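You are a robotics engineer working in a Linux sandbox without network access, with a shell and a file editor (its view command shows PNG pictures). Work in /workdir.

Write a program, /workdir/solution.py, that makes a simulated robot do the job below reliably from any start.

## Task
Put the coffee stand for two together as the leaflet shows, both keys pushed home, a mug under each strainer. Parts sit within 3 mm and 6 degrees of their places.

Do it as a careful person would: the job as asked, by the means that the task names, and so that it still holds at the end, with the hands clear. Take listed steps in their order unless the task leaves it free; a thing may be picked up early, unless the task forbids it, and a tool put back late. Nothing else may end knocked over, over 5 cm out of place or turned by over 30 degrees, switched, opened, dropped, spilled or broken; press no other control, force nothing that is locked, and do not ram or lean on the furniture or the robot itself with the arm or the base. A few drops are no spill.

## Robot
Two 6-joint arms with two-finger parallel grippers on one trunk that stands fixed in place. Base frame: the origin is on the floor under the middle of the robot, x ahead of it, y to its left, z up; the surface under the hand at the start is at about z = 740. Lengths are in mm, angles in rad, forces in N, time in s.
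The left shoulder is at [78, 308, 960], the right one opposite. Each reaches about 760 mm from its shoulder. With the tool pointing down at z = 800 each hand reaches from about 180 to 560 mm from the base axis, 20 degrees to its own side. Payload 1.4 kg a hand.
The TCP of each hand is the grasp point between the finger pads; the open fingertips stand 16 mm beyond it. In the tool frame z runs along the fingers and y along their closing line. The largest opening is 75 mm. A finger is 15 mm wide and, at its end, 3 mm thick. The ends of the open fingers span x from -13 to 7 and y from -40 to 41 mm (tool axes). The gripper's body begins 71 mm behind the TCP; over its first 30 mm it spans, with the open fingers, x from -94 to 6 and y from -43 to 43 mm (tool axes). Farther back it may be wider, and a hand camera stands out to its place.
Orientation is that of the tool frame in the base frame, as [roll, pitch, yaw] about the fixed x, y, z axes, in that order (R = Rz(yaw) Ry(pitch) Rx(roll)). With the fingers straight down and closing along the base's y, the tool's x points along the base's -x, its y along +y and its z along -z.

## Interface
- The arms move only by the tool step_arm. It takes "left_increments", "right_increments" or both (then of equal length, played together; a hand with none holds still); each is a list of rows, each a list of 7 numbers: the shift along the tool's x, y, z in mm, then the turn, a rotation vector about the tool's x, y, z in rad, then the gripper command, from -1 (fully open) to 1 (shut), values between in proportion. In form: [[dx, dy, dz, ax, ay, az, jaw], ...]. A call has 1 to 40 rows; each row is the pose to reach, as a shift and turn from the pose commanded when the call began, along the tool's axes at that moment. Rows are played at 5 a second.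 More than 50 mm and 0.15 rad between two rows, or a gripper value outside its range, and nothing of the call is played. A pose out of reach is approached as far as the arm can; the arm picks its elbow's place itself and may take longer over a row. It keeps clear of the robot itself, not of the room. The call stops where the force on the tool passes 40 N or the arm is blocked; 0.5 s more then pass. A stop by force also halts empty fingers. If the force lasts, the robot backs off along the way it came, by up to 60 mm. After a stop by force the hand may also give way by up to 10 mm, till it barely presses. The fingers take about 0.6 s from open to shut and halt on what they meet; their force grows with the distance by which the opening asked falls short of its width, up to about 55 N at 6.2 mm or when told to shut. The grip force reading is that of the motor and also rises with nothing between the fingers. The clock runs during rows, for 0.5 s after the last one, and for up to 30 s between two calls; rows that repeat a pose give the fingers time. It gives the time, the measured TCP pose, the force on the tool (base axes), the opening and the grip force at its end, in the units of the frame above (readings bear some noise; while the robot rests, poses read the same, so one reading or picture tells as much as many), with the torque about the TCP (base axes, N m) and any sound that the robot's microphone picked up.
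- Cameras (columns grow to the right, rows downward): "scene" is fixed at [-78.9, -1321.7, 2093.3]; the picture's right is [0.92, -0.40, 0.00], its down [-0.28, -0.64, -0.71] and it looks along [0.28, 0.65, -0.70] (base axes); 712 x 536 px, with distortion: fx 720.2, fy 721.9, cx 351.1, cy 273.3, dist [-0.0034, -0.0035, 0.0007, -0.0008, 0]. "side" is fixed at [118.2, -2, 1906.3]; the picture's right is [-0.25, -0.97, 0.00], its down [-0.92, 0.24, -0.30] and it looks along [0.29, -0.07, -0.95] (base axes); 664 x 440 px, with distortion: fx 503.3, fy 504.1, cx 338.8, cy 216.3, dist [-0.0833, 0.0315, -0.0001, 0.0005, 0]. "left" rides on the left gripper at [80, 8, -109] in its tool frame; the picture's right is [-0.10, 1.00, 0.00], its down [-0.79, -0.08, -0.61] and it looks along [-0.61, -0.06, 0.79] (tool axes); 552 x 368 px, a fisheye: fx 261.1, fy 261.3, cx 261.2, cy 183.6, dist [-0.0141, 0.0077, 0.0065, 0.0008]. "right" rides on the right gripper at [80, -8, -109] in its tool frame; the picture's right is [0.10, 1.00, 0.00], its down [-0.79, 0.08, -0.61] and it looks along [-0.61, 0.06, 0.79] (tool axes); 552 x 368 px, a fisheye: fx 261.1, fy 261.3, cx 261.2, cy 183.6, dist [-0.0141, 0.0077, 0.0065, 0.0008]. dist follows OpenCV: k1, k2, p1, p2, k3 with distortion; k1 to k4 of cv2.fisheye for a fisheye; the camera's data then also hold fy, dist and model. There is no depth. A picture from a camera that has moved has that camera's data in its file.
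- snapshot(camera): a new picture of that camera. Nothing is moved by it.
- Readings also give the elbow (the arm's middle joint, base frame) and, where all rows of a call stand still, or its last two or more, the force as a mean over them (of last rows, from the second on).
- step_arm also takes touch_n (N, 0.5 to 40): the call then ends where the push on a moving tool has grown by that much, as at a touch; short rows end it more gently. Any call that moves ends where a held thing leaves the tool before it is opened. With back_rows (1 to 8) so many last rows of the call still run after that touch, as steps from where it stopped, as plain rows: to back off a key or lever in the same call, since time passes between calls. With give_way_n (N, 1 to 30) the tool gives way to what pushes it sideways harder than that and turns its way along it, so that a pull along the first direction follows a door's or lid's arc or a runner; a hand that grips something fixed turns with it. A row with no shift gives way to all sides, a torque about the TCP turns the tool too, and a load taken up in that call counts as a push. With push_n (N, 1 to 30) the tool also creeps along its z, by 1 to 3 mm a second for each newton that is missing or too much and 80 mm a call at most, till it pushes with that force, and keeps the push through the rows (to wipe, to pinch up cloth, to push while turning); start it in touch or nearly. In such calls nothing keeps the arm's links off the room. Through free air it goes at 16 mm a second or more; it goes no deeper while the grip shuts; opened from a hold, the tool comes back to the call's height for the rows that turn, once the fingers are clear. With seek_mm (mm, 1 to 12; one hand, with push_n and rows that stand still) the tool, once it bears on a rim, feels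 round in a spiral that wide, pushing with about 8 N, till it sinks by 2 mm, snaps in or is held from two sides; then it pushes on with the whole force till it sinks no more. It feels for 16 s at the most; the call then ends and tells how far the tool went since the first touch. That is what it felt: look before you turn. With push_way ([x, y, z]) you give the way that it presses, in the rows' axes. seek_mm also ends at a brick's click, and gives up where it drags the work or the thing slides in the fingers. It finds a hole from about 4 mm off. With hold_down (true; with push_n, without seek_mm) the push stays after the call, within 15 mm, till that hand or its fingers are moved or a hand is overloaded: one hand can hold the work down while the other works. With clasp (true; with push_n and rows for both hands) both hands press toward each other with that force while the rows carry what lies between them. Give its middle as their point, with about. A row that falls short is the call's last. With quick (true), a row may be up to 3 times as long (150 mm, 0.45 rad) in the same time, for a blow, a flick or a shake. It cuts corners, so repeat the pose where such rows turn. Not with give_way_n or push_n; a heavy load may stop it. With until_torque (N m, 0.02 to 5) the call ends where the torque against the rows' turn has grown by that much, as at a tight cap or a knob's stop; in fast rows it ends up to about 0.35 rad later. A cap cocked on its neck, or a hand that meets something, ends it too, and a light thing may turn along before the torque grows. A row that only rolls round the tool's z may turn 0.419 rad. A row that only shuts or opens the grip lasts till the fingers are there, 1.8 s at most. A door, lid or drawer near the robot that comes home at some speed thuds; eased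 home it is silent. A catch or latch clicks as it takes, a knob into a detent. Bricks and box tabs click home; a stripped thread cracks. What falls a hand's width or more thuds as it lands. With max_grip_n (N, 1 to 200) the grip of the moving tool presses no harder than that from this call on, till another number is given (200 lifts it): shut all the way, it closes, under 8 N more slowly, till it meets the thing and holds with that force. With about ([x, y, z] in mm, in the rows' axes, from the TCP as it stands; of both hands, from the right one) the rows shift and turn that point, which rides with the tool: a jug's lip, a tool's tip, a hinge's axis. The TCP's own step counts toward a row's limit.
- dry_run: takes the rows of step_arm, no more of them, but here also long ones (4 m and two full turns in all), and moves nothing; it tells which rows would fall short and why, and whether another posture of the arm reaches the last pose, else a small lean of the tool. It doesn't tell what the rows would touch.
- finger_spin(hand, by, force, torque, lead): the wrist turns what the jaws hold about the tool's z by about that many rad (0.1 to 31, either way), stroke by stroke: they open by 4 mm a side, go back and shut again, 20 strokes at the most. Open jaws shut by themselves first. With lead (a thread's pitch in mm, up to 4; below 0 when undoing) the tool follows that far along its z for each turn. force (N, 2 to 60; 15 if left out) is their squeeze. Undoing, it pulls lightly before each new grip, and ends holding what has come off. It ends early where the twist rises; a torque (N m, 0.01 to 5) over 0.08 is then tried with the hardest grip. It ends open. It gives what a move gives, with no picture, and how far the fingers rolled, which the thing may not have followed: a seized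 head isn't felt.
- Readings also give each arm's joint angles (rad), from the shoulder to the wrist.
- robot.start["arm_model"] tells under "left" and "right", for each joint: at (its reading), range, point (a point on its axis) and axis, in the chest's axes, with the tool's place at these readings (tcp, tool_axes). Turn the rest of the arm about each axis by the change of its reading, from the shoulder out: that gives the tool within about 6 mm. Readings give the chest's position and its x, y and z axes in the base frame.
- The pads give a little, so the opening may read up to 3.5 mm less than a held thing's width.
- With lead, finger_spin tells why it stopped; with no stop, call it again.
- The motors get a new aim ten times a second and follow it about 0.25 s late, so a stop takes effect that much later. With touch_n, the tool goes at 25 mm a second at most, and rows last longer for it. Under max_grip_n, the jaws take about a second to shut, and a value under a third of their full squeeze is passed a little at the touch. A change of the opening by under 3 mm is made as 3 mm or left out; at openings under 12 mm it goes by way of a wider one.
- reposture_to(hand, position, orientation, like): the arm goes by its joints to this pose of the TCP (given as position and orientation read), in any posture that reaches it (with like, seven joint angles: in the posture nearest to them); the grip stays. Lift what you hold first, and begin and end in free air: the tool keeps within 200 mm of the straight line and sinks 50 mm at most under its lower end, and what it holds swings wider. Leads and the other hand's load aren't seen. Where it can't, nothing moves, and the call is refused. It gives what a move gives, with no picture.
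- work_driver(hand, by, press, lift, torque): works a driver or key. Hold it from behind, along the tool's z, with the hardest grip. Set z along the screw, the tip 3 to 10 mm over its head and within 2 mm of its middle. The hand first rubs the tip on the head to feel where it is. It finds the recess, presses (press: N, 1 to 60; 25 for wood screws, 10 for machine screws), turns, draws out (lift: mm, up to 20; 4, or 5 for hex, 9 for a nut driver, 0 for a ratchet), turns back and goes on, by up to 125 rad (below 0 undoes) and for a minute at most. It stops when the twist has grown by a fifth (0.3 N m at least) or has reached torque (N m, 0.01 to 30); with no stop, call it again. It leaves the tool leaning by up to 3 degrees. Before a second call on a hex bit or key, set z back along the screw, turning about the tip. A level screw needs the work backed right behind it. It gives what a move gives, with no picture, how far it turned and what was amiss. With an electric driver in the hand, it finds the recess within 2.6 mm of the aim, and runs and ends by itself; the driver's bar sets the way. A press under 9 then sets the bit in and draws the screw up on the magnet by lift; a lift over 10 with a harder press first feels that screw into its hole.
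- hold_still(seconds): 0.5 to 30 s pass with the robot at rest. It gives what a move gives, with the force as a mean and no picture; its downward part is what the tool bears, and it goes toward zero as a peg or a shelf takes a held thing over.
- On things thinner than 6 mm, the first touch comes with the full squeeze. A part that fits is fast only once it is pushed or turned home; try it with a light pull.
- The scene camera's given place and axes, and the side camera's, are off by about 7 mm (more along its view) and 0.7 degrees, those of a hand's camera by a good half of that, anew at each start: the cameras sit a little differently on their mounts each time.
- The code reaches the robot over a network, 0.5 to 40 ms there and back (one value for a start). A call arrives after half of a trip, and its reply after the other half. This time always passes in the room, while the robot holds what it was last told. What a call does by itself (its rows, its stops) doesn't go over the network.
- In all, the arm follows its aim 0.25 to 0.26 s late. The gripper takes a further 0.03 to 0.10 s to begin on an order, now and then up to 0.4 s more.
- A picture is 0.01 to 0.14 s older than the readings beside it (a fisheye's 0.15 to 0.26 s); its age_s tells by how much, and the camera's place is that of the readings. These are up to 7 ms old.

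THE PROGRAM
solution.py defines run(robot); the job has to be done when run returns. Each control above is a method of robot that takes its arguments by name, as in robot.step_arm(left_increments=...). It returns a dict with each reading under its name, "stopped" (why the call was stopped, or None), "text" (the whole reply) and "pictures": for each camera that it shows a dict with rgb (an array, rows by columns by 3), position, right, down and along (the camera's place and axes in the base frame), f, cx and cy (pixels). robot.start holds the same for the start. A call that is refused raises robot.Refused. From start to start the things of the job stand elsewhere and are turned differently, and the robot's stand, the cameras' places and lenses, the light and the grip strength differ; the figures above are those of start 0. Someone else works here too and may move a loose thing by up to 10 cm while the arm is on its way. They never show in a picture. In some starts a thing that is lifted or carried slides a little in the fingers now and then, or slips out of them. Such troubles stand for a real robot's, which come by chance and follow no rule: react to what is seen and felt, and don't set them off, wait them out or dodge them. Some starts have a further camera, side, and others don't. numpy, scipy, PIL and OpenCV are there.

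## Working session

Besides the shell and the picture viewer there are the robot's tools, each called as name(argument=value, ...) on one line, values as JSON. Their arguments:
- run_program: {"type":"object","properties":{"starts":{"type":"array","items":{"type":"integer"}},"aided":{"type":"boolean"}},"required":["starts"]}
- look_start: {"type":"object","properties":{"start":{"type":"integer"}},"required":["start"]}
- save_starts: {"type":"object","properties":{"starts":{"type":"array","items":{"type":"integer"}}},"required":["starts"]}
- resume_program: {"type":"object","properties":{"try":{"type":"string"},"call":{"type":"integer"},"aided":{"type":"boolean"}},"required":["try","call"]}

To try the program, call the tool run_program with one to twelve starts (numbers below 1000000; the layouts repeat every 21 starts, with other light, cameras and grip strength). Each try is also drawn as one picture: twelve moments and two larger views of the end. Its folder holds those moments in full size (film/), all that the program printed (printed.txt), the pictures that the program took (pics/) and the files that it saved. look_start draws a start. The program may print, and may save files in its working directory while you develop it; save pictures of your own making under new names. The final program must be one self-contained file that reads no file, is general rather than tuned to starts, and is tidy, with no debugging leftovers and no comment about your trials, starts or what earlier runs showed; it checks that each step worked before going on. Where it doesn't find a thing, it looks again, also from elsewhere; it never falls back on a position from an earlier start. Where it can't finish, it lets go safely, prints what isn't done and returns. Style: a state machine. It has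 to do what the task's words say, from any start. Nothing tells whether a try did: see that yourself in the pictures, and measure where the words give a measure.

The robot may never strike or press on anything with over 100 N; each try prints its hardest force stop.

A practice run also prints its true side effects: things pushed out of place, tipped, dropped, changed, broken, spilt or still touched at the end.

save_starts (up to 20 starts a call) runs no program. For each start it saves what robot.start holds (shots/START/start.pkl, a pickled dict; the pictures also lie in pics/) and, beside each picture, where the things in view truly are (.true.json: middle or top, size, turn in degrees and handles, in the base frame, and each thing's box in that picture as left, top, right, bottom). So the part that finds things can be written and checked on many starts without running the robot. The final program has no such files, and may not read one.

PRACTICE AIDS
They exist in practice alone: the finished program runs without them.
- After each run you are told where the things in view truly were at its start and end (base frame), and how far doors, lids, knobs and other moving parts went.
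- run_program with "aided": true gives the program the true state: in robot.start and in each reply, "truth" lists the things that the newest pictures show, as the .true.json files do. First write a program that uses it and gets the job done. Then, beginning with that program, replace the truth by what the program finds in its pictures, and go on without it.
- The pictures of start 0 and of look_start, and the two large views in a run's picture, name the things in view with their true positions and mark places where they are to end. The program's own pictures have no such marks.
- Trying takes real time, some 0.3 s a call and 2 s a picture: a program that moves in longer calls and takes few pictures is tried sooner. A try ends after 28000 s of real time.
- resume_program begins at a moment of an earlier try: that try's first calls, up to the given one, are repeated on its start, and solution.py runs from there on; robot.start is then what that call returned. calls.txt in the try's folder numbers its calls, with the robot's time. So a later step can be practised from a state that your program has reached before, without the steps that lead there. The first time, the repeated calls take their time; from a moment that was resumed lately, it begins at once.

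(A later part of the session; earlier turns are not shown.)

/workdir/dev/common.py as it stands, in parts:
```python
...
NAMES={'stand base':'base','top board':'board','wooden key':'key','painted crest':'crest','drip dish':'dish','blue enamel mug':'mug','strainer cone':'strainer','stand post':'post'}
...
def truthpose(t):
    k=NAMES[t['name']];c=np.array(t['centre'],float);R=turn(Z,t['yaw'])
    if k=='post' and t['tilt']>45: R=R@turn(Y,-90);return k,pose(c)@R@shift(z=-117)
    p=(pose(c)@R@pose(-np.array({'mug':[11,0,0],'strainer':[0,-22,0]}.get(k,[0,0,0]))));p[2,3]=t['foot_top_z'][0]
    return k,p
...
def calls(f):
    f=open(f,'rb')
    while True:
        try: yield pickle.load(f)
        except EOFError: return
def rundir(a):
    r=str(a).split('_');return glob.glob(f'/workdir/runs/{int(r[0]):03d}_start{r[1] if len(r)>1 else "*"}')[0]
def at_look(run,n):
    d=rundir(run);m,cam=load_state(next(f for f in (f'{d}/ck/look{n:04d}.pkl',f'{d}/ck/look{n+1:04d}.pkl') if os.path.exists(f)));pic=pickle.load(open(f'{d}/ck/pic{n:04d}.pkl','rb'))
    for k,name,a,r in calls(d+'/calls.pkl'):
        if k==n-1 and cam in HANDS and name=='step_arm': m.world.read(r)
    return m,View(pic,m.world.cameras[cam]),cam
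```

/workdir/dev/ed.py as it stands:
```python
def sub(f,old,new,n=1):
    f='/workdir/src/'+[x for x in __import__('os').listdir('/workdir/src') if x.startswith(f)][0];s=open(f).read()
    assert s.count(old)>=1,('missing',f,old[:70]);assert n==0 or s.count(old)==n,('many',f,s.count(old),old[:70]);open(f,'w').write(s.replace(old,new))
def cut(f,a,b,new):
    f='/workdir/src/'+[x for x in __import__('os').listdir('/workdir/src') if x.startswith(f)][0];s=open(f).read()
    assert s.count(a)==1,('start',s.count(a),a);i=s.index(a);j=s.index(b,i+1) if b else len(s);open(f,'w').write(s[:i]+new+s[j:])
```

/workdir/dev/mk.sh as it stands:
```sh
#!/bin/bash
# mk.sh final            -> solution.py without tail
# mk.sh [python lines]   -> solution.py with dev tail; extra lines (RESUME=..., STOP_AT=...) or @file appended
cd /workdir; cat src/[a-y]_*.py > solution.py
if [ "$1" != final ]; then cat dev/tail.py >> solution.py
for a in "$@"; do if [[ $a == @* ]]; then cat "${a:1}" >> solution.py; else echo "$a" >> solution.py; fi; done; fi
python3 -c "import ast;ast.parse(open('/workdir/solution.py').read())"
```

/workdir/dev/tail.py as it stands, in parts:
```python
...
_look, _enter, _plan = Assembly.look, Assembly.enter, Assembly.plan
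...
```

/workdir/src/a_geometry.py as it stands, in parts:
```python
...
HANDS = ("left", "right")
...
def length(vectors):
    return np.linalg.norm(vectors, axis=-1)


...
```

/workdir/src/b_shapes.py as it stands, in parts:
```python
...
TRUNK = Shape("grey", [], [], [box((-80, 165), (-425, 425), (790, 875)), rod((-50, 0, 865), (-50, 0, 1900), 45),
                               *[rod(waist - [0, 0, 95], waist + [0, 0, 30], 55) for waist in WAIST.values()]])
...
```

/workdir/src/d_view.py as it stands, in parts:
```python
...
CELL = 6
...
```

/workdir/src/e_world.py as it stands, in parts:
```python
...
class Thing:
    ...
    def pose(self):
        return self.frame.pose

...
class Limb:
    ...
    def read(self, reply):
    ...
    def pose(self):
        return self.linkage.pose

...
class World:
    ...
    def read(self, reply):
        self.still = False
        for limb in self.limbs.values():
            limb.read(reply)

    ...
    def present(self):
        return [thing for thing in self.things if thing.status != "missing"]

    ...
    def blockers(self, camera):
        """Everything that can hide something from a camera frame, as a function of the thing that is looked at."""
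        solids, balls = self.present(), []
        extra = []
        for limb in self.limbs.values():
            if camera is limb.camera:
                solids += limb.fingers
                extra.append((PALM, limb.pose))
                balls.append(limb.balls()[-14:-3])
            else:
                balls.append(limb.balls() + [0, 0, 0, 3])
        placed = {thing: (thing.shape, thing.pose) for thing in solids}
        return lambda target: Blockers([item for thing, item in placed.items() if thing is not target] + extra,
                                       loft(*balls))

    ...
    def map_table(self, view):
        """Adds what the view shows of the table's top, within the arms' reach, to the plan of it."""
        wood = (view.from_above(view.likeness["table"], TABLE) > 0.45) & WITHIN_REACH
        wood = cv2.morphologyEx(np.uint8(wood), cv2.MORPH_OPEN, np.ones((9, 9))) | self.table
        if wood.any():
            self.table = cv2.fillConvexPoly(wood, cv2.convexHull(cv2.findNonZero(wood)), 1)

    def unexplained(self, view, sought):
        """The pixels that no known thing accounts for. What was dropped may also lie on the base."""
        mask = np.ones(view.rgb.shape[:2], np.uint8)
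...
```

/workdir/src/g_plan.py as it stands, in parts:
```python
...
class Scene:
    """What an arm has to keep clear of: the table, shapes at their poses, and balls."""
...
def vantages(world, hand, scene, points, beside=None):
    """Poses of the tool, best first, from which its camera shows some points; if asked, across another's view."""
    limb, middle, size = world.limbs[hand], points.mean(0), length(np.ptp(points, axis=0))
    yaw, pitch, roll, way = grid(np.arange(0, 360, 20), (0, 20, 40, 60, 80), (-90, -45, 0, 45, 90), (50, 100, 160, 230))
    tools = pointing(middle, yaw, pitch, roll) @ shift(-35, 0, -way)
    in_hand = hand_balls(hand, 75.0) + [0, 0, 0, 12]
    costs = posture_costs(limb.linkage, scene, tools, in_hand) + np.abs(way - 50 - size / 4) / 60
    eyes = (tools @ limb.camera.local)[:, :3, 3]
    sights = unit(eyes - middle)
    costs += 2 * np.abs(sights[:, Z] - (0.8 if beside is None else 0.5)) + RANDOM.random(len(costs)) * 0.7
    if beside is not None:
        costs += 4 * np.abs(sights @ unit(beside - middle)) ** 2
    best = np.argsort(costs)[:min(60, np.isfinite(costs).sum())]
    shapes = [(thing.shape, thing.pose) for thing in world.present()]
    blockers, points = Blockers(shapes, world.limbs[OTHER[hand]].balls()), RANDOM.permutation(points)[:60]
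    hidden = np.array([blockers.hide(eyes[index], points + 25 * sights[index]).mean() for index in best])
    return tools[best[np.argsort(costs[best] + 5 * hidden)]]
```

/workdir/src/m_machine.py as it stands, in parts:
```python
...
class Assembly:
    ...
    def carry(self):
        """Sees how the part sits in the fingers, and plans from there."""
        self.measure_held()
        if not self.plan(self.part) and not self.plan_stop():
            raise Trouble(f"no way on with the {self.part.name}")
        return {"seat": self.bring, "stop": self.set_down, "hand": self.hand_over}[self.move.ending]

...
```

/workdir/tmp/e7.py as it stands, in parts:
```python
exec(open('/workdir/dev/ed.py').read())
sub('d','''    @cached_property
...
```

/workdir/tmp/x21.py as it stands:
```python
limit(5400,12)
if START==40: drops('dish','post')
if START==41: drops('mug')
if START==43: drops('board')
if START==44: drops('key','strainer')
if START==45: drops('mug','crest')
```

View /workdir/tmp/v.jpg

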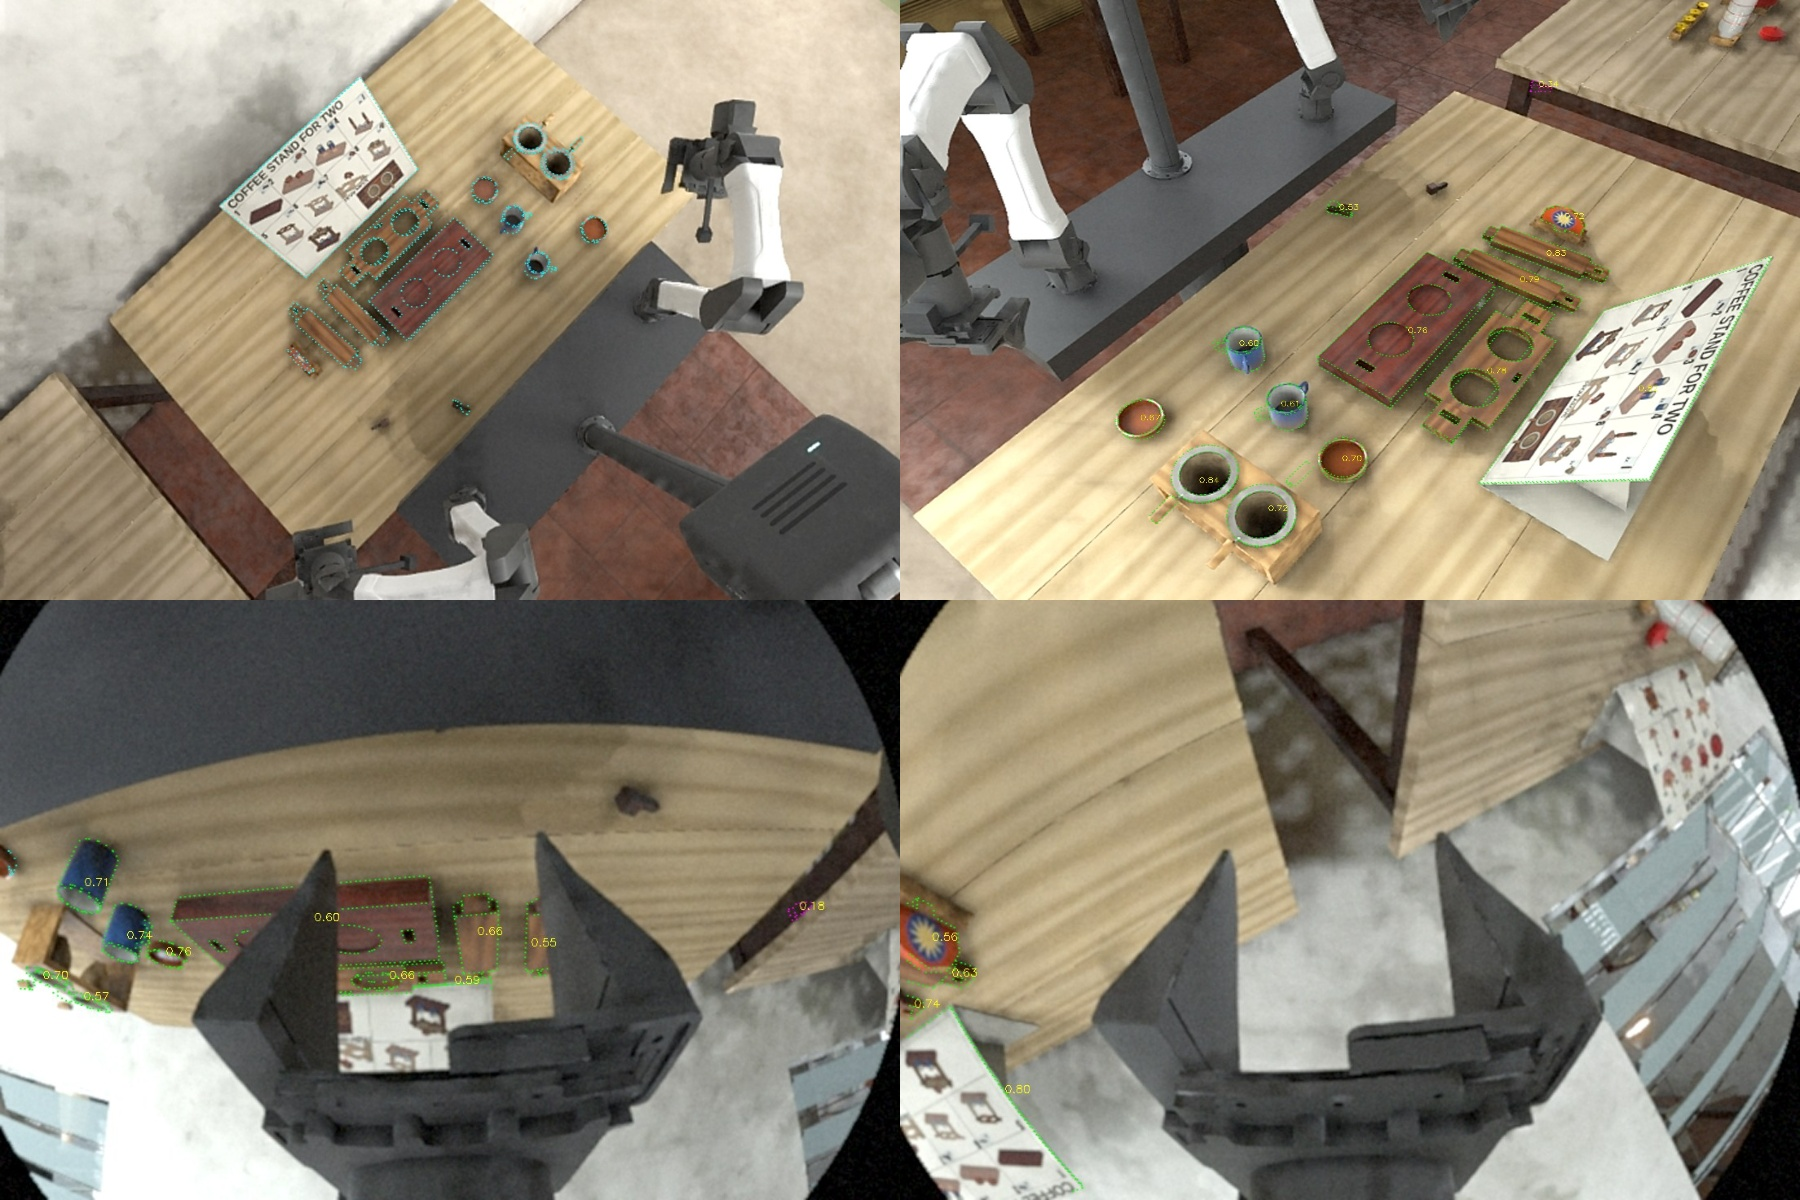

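```bash
cd /workdir && export OMP_NUM_THREADS=1 && cat > tmp/e1.py <<'EOF'
exec(open('/workdir/dev/ed.py').read())
sub('e','''        solids, balls = self.present(), []
        extra = []
''','''        solids, balls, extra = self.present(), [], [(TRUNK, pose())]
''')
sub('e','''        if wood.any():
            self.table = cv2.fillConvexPoly(wood, cv2.convexHull(cv2.findNonZero(wood)), 1)
''','''        if wood.any():
            patches = cv2.connectedComponents(wood)[1]
            wood = np.uint8(patches == np.bincount(patches[wood > 0]).argmax())
            self.table = cv2.fillConvexPoly(wood, cv2.convexHull(cv2.findNonZero(wood)), 1)
''')
sub('g','''    shapes = [(thing.shape, thing.pose) for thing in world.present()]
''','''    shapes = Scene(world.present()).shapes
''')
EOF
python3 tmp/e1.py; dev/mk.sh; ls dev; cat dev/lib.py; grep -n "def hides" -A22 src/b_shapes.py
```

```text
base.py
cal1.py
cal2.py
cal3.py
collect.py
common.py
e1.py
e2.py
e3.py
e4.py
ed.py
edge0.py
lg.sh
lib.py
mk.sh
ov.py
sh.py
sm.py
t_askew.py
t_bias.py
t_col.py
t_det.py
t_drive.py
t_drop.py
t_dry.py
t_drydrop.py
t_fake.py
t_far.py
t_finger.py
t_free.py
t_held.py
t_ins.py
t_joint.py
t_keyin.py
t_keys.py
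t_plan.py
t_replay.py
t_shape.py
t_spot.py
t_tab.py
t_track.py
t_turn.py
t_why.py
t_whyck.py
tail.py
zoom.py
import glob,json,pickle,time,sys,os
for _f in sorted(glob.glob('/workdir/src/[a-y]_*.py'))+['/workdir/dev/tail.py','/workdir/dev/common.py']: exec(compile(open(_f).read(),_f,'exec'))
114:    def hides(self, eye, points, swell):
115-        """Which points the shape, grown by swell, hides from the eye."""
116-        def passage(planes, growth):
117-            speed = (points - eye) @ planes[:, :3].T
118-            share = (growth - planes[:, :3] @ eye - planes[:, 3]) / np.where(speed == 0, 1e-12, speed)
119-            return np.where(speed < 0, share, 0).max(1), np.where(speed >= 0, share, 1).min(1)
120-
121-        hidden = np.zeros(len(points), bool)
122-        gaps = [passage(bore.faces, -swell) for bore in self.bores]
123-        for planes in self.faces:
124-            enters, leaves = passage(planes, swell)
125-            blocked = enters < leaves
126-            for opens, closes in gaps:
127-                blocked &= (opens > enters) | (closes < leaves)
128-            hidden |= blocked
129-        return hidden
130-
131-
132-@dataclass
133-class Edges:
134-    points: np.ndarray
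135-    steps: np.ndarray
136-    first: np.ndarray
```

```bash
cd /workdir && cat dev/t_det.py dev/common.py | cut -c1-220; sed -n 60,112p src/b_shapes.py
```

```text
exec(open('/workdir/dev/lib.py').read())
SH['leaflet']=LEAFLET
cams=sys.argv[1].split(',');ims=[]
for i in (map(int,sys.argv[2:]) if sys.argv[2:] else range(20)):
    s=pickle.load(open(f'/workdir/shots/{i}/start.pkl','rb'));w=World(s);tr=truth(i);t0=time.time()
    vs=[View(s['pictures'][c],w.cameras[c]) for c in cams]
    for k in 'base leaflet board post post dish dish mug mug crest strainer strainer key key'.split(): w.add(k,SH[k])
    for v in vs:
        w.map_table(v);w.observe(v,w.present())
        for t in w.things:
            if t.status=='missing': w.find(v,t,t.kind.rests if t.kind else SAME,0.15)
    txt=''
    for t in w.things:
        k=t.name
        if t.status=='missing': txt+=f' {k[:3]}:-- ';continue
        txt+=f' {k[:3]}:{t.merit:.2f}'
        if k=='leaflet': 
            q=inverse(dict(tr)['base'])@t.pose
            if length(q[:3,3]-[0,270,0])>110 or apart(q,pose())[1]>30: txt+=f'[{q[:3,3].round()}]'
            continue
        m=pose(t.shape.middle);d,a=min([apart(M@m,t.pose@m) if k!='dish' else (apart(M,t.pose)[0],0) for n,M in tr if n==k])
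        txt+=(f'[d{d:.0f}]' if d>60 else '')
    print(i,'%.0fs'%(time.time()-t0),txt,flush=True)
    for v in vs: ims.append(overlay(w,v,{},1.4,w.present()))
if sys.argv[2:]: sheet(ims,2)
import glob,json,pickle,time,sys,os
np.set_printoptions(precision=2, suppress=True, linewidth=170)
NAMES={'stand base':'base','top board':'board','wooden key':'key','painted crest':'crest','drip dish':'dish','blue enamel mug':'mug','strainer cone':'strainer','stand post':'post'}
SH=dict(base=BASE,board=BOARD,key=KEY,crest=CREST,dish=DISH,mug=MUG,strainer=STRAINER,post=POST)
def truthpose(t):
    k=NAMES[t['name']];c=np.array(t['centre'],float);R=turn(Z,t['yaw'])
    if k=='post' and t['tilt']>45: R=R@turn(Y,-90);return k,pose(c)@R@shift(z=-117)
    p=(pose(c)@R@pose(-np.array({'mug':[11,0,0],'strainer':[0,-22,0]}.get(k,[0,0,0]))));p[2,3]=t['foot_top_z'][0]
    return k,p
def truth(i):
    th={}
    for f in glob.glob(f'/workdir/shots/{i}/pics/*.true.json'):
        for t in json.load(open(f))['things']: th[(t['name'],tuple(t['centre']))]=t
    out=[truthpose(t) for k,t in sorted(th.items()) if k[0] in NAMES]
    if 'base' not in dict(out):
        c=dict(out)['crest'];out.append(('base',c@shift(-85,-380,-4)@turn(Z,-90)))
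    return out
def bright(rgb,sc=2): return cv2.resize(np.ascontiguousarray((255*(rgb/230).clip(0,1)**.7).astype('uint8')[...,::-1]),None,fx=sc,fy=sc,interpolation=cv2.INTER_CUBIC)
def overlay(world,view,fits,sc=2,things=None):
    im=bright(view.rgb,sc);bl=world.blockers(view.frame);C=inverse(view.frame.pose)
    for t in things or fits:
        e=visible_edges(view,t.shape,C@t.pose,bl(t),3);u=view.pixels(carry(C@t.pose,e.points));f=fits.get(t);col=(255,255,0) if f is None else (0,255,0) if f.quality>GOOD_FIT else (255,0,255)
        for a in u: cv2.circle(im,tuple(np.round(((a+.5)*sc-.5)*16).astype(int)),7,col,-1,cv2.LINE_AA,4)
        if f and len(u): cv2.putText(im,f'{f.quality:.2f}',tuple((u.mean(0)*sc).astype(int)),0,.45,(0,255,255),1)
    return im
def sheet(ims,cols,f='/workdir/tmp/a.png'):
    ims=[cv2.resize(i,ims[0].shape[1::-1]) for i in ims]
    while len(ims)%cols: ims.append(ims[0]*0)
    cv2.imwrite(f,np.vstack([np.hstack(ims[i:i+cols]) for i in range(0,len(ims),cols)]))
def deg(t): return np.r_[t[:3],np.degrees(t[3:])]
def true_world(i):
    w,B=_true_world(i);fill(w.used,loft(*[t.points for t in w.present()]),1);return w,B
def _true_world(i):
    s=pickle.load(open(f'/workdir/shots/{i}/start.pkl','rb'));w=World(s);tr=truth(i);B=dict(tr)['base']
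    def add(k,sh,M,st='loose'): t=w.add(k,sh);t.put(st,M,spread(.3,.1));return t
    for k,M in tr: add(k,SH[k],M,'fixed' if k=='base' else 'loose')
    add('battens',BATTENS,B,'fixed');add('leaflet',LEAFLET,B@shift(0,280,0),'fixed')
    a,b=[t.pose for t in w.named('strainer')];add('rack',RACK,pose((a[:3,3]+b[:3,3])/2-[0,0,27],a[:3,:3]),'fixed')
    add('holder',HOLDER,dict(tr)['crest']@shift(z=-4),'fixed')
    q=carry(inverse(B),np.c_[PLAN.reshape(-1,2),np.zeros(PLAN.size//2)]);w.table=((abs(q[:,0])<700)&(q[:,1]>-350)&(q[:,1]<500)).reshape(PLAN.shape[:2]).astype('uint8')
    return w,B
def tooltxt(w,hand,T):
    a,r=w.limbs[hand].linkage.reach(T);return f'p{np.degrees(np.arccos(-T[2,2])):.0f}r{r:.2f}'
def ballname(b,n):
    nf=len(FINGER_BALLS)
    return 'fing%.0f'%FINGER_BALLS[b,2] if b<nf else 'palm' if b<nf+12 else 'motor' if b<nf+15 else 'stalk' if b<nf+19 else 'cam' if b==nf+19 else 'upper' if b<n-10 else 'fore' if b<n-3 else 'wrist'
def why(w,p,placed,way,top=4,things=None,G=None):
    G=G or p.kind.grasps;things=things or [t for t in w.present() if t is not p];sc=Scene(things);out=[]
    for hand in HANDS:
        L=w.limbs[hand].linkage;st=[(0,0),(1,0),(.4,0)]
        T=np.array([pose(s*np.array(way,float))@placed@G.tools@shift(z=-b) for s,b in st]);A,R=L.reach(T)
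        ok=np.flatnonzero(R.min(0)>0.05)
        if not len(ok): print('   ',hand,'no IK, best room %.2f'%R.min(0).max(),R[:,R.min(0).argmax()]);continue
        Bs=np.array([place_balls(L.stance,arm_balls(hand,A[k,ok],hand_balls(hand,(G.widths if s else G.openings)[ok]))) for k,(s,b) in enumerate(st)])
        C=sc.clearance(Bs);C[...,:len(FINGER_BALLS)]-=1.5;C[...,len(FINGER_BALLS):]-=6
        for j in np.argsort(-C.min((0,2)))[:top]:
            k,b=np.unravel_index(C[:,j].argmin(),C[:,j].shape);ball=Bs[k,j,b]
            d={t.name:t.shape.distance(carry(inverse(t.pose),ball[None,:3]))[0] for t in things};d['table']=ball[2]-TABLE;d['trunk']=TRUNK.distance(ball[None,:3])[0]
            print('   ',hand,len(ok),'w%.0f'%G.widths[ok[j]],'tcp',G.tools[ok[j],:3,3].round(),'z',T[0,ok[j],:3,2].round(2),'J',np.degrees(A[0,ok[j]]).round(),'room %.2f'%R[:,ok[j]].min(),'clear %.1f'%C[k,j,b],st[k],ball
def advance(w,B,upto):
    for name,seats in STEPS:
        if name==upto: return B@seats
        if name in os.environ.get('SKIP',''): continue
        for p,s in zip(w.named(name),B@seats): p.put('fitted',s,spread(.3,.1))
def calls(f):
    f=open(f,'rb')
    while True:
        try: yield pickle.load(f)
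        except EOFError: return
def rundir(a):
    r=str(a).split('_');return glob.glob(f'/workdir/runs/{int(r[0]):03d}_start{r[1] if len(r)>1 else "*"}')[0]
def at_look(run,n):
    d=rundir(run);m,cam=load_state(next(f for f in (f'{d}/ck/look{n:04d}.pkl',f'{d}/ck/look{n+1:04d}.pkl') if os.path.exists(f)));pic=pickle.load(open(f'{d}/ck/pic{n:04d}.pkl','rb'))
    for k,name,a,r in calls(d+'/calls.pkl'):
        if k==n-1 and cam in HANDS and name=='step_arm': m.world.read(r)
    return m,View(pic,m.world.cameras[cam]),cam
        for index, corners in enumerate(self.solids):
            hull = ConvexHull(corners)
            for face, neighbours in enumerate(hull.neighbors):
                for corner, other in enumerate(neighbours):
                    normals = hull.equations[[face, other], :3]
                    if other > face and normals[0] @ normals[1] < 0.99999:
                        yield *corners[np.delete(hull.simplices[face], corner)], *normals, index
        for bore in self.bores:
            for rim, normal in bore.rims:
                for start, end in zip(rim, np.roll(rim, 1, 0)):
                    yield start, end, normal, unit(np.cross(normal, start - end)) * np.sign(
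                        np.cross(normal, start - end) @ (rim.mean(0) - start)), 0

    @cached_property
    def frame_work(self):
        """Points about 1.5 mm apart along all edges, each with its step, its two normals and its solid."""
        rows = []
        for start, end, first, second, solid in self.creases():
            count = max(1, round(length(end - start) / 1.5))
            step = (end - start) / count
            rows += [np.r_[start + (k + 0.5) * step, step, first, second, solid] for k in range(count)]
        rows = np.array(rows)
        for a, b in ((0.3, -0.15), (-0.15, 0.3)):
            rows = rows[self.distance(rows[:, :3] + a * rows[:, 6:9] + b * rows[:, 9:12]) > 0.05]
        return rows

    @cached_property
    def edges(self):
        return Edges(*np.hsplit(self.frame_work[self.frame_work[:, 12] < self.clear, :12], 4))

    @cached_property
    def skin(self):
        """Balls of no size, about 12 mm apart, that stand for the shape in tests for collisions."""
        lattice = np.stack(grid(*[np.linspace(a, b, int((b - a) / 14) + 2) for a, b in zip(self.low, self.high)]), 1)
        points = loft(self.corners, self.frame_work[:, :3], lattice[self.distance(lattice) < 0.1])
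        points = points[np.unique(np.round(points / 12), axis=0, return_index=True)[1]]
        return np.c_[points, np.zeros(len(points))]

    @cached_property
    def body(self):
        """Some points inside the first solid, whose colour the shape goes by."""
        points = RANDOM.uniform(self.solids[0].min(0), self.solids[0].max(0), (2000, 3))
        return points[self.distance(points) < -0.5][:40]

    def distance(self, points):
        """The signed distance of points from the shape; it errs on the short side."""
        def beyond(planes):
            return (points @ planes[:, :3].T + planes[:, 3]).max(-1)

        result = np.min([beyond(planes) for planes in self.faces], 0)
        for bore in self.bores:
            result = np.maximum(result, -beyond(bore.faces))
        return result
```

```bash
cd /workdir && export OMP_NUM_THREADS=1 && cat > dev/t_det2.py <<'EOF'
# t_det2.py run_start.. : replays the first fixed-camera looks of a run with the current code
exec(open('/workdir/dev/lib.py').read())
from types import SimpleNamespace as NS
for r in sys.argv[1:]:
    d=rundir(r);fs=sorted(glob.glob(d+'/ck/pic*.pkl'))[:2];t0=time.time();m=None;tr={}
    for k,name,a,rep in calls(d+'/calls.pkl'):
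        t=rep.get('truth');t=t if isinstance(t,list) else (t or {}).get('things',[])
        for x in t:
            if x['name'] in NAMES: tr[(x['name'],tuple(np.round(x['centre'],-1)))]=x
        if k>18: break
    tr=[truthpose(x) for x in tr.values()];ims=[]
    for f in fs:
        n=int(f[-8:-4]);m1,v,cam=at_look(r,n)
        if cam in HANDS: continue
        m=m or m1;pic=pickle.load(open(f,'rb'));m.robot=NS(snapshot=lambda camera:{'pictures':{camera:pic}});v=_look(m,cam)
    txt=''
    for t in m.world.things:
        if t.status=='missing': txt+=f' {t.name}:--';continue
        if t.name=='leaflet': continue
        c=[length(carry(M,[t.shape.middle])[0]-carry(t.pose,[t.shape.middle])[0]) for k,M in tr if k==t.name]
        if c and min(c)>50: txt+=f' {t.name}[{min(c):.0f}]'
    print(r,'%.0fs'%(time.time()-t0),'table',int(m.world.table.sum()*CELL**2/1e4)/100,txt,flush=True)
EOF
(python3 dev/t_det2.py 21_15 21_32 21_27 21_38 21_1 21_2 21_9 21_40 21_41 21_43 21_44 21_45 > tmp/o1 2>&1 &); python3 dev/t_det2.py 20_22 20_23 20_24 20_26 20_30 20_31 20_35 20_36 20_39 2>&1; sleep 60; cat tmp/o1
```

```text
Traceback (most recent call last):
  File "/workdir/dev/t_det2.py", line 15, in <module>
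    m=m or m1;pic=pickle.load(open(f,'rb'));m.robot=NS(snapshot=lambda camera:{'pictures':{camera:pic}});v=_look(m,cam)
                                                                                                           ~~~~~^^^^^^^
  File "/workdir/src/m_machine.py", line 82, in look
    if thing.status == "missing" and (sighting := world.spot(view, thing)):
                                                  ~~~~~~~~~~^^^^^^^^^^^^^
  File "/workdir/src/e_world.py", line 355, in spot
    if best and best.merit > max(0.25, 0.42 - 0.008 * thing.searches):
                                                      ^^^^^^^^^^^^^^
AttributeError: 'Thing' object has no attribute 'searches'
21_15 12s table 1.04 
21_32 14s table 0.91 
21_27 11s table 0.86 
21_38 10s table 0.99 
21_1 12s table 1.08 
```

```bash
cd /workdir && export OMP_NUM_THREADS=1 && echo 'Thing.searches=0;Thing.leads=[]' >> dev/common.py; python3 dev/t_det2.py 20_22 20_23 20_24 20_26 20_30 20_31 20_35 20_36 20_39 2>&1;  cat tmp/o1
```

```text
20_22 12s table 1.08 
20_23 11s table 1.04 
20_24 13s table 1.04 
20_26 10s table 1.01 
20_30 10s table 1.13 
20_31 10s table 1.02 
20_35 11s table 1.07  key[794]
20_36 10s table 1.03  strainer:--
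20_39 10s table 1.02 
21_15 12s table 1.04 
21_32 14s table 0.91 
21_27 11s table 0.86 
21_38 10s table 0.99 
21_1 12s table 1.08 
21_2 12s table 1.02 
21_9 12s table 1.08 
21_40 12s table 1.09 
21_41 12s table 1.0 
21_43 9s table 1.1 
21_44 10s table 1.03 
21_45 11s table 1.03 
```

```bash
cd /workdir && rm -rf runs/021_*/ck runs/019_*/ck runs/018_*/ck runs/017_*/ck; df -h . | tail -1; dev/mk.sh @tmp/x21.py && timeout 300 python3 dev/t_dry.py 2
```

```text
/dev/vda        252G   15G   67G  18% /
2 77s 697c 168l  dish:r70(2) dish:r70(3) mug:l56(2) mug:r56(2) board:r65(16) set_down post:l50(3) post:l50(8) set_down post:r50(2) board:l40(5) key:l24(7) drive key:l18(8) set_down key:r18(3) drive inspect crest:l8(4) strainer:r14(6) set_down strainer:r14(2) strainer:r14(6) set_down strainer:r14(2) inspect | 
```

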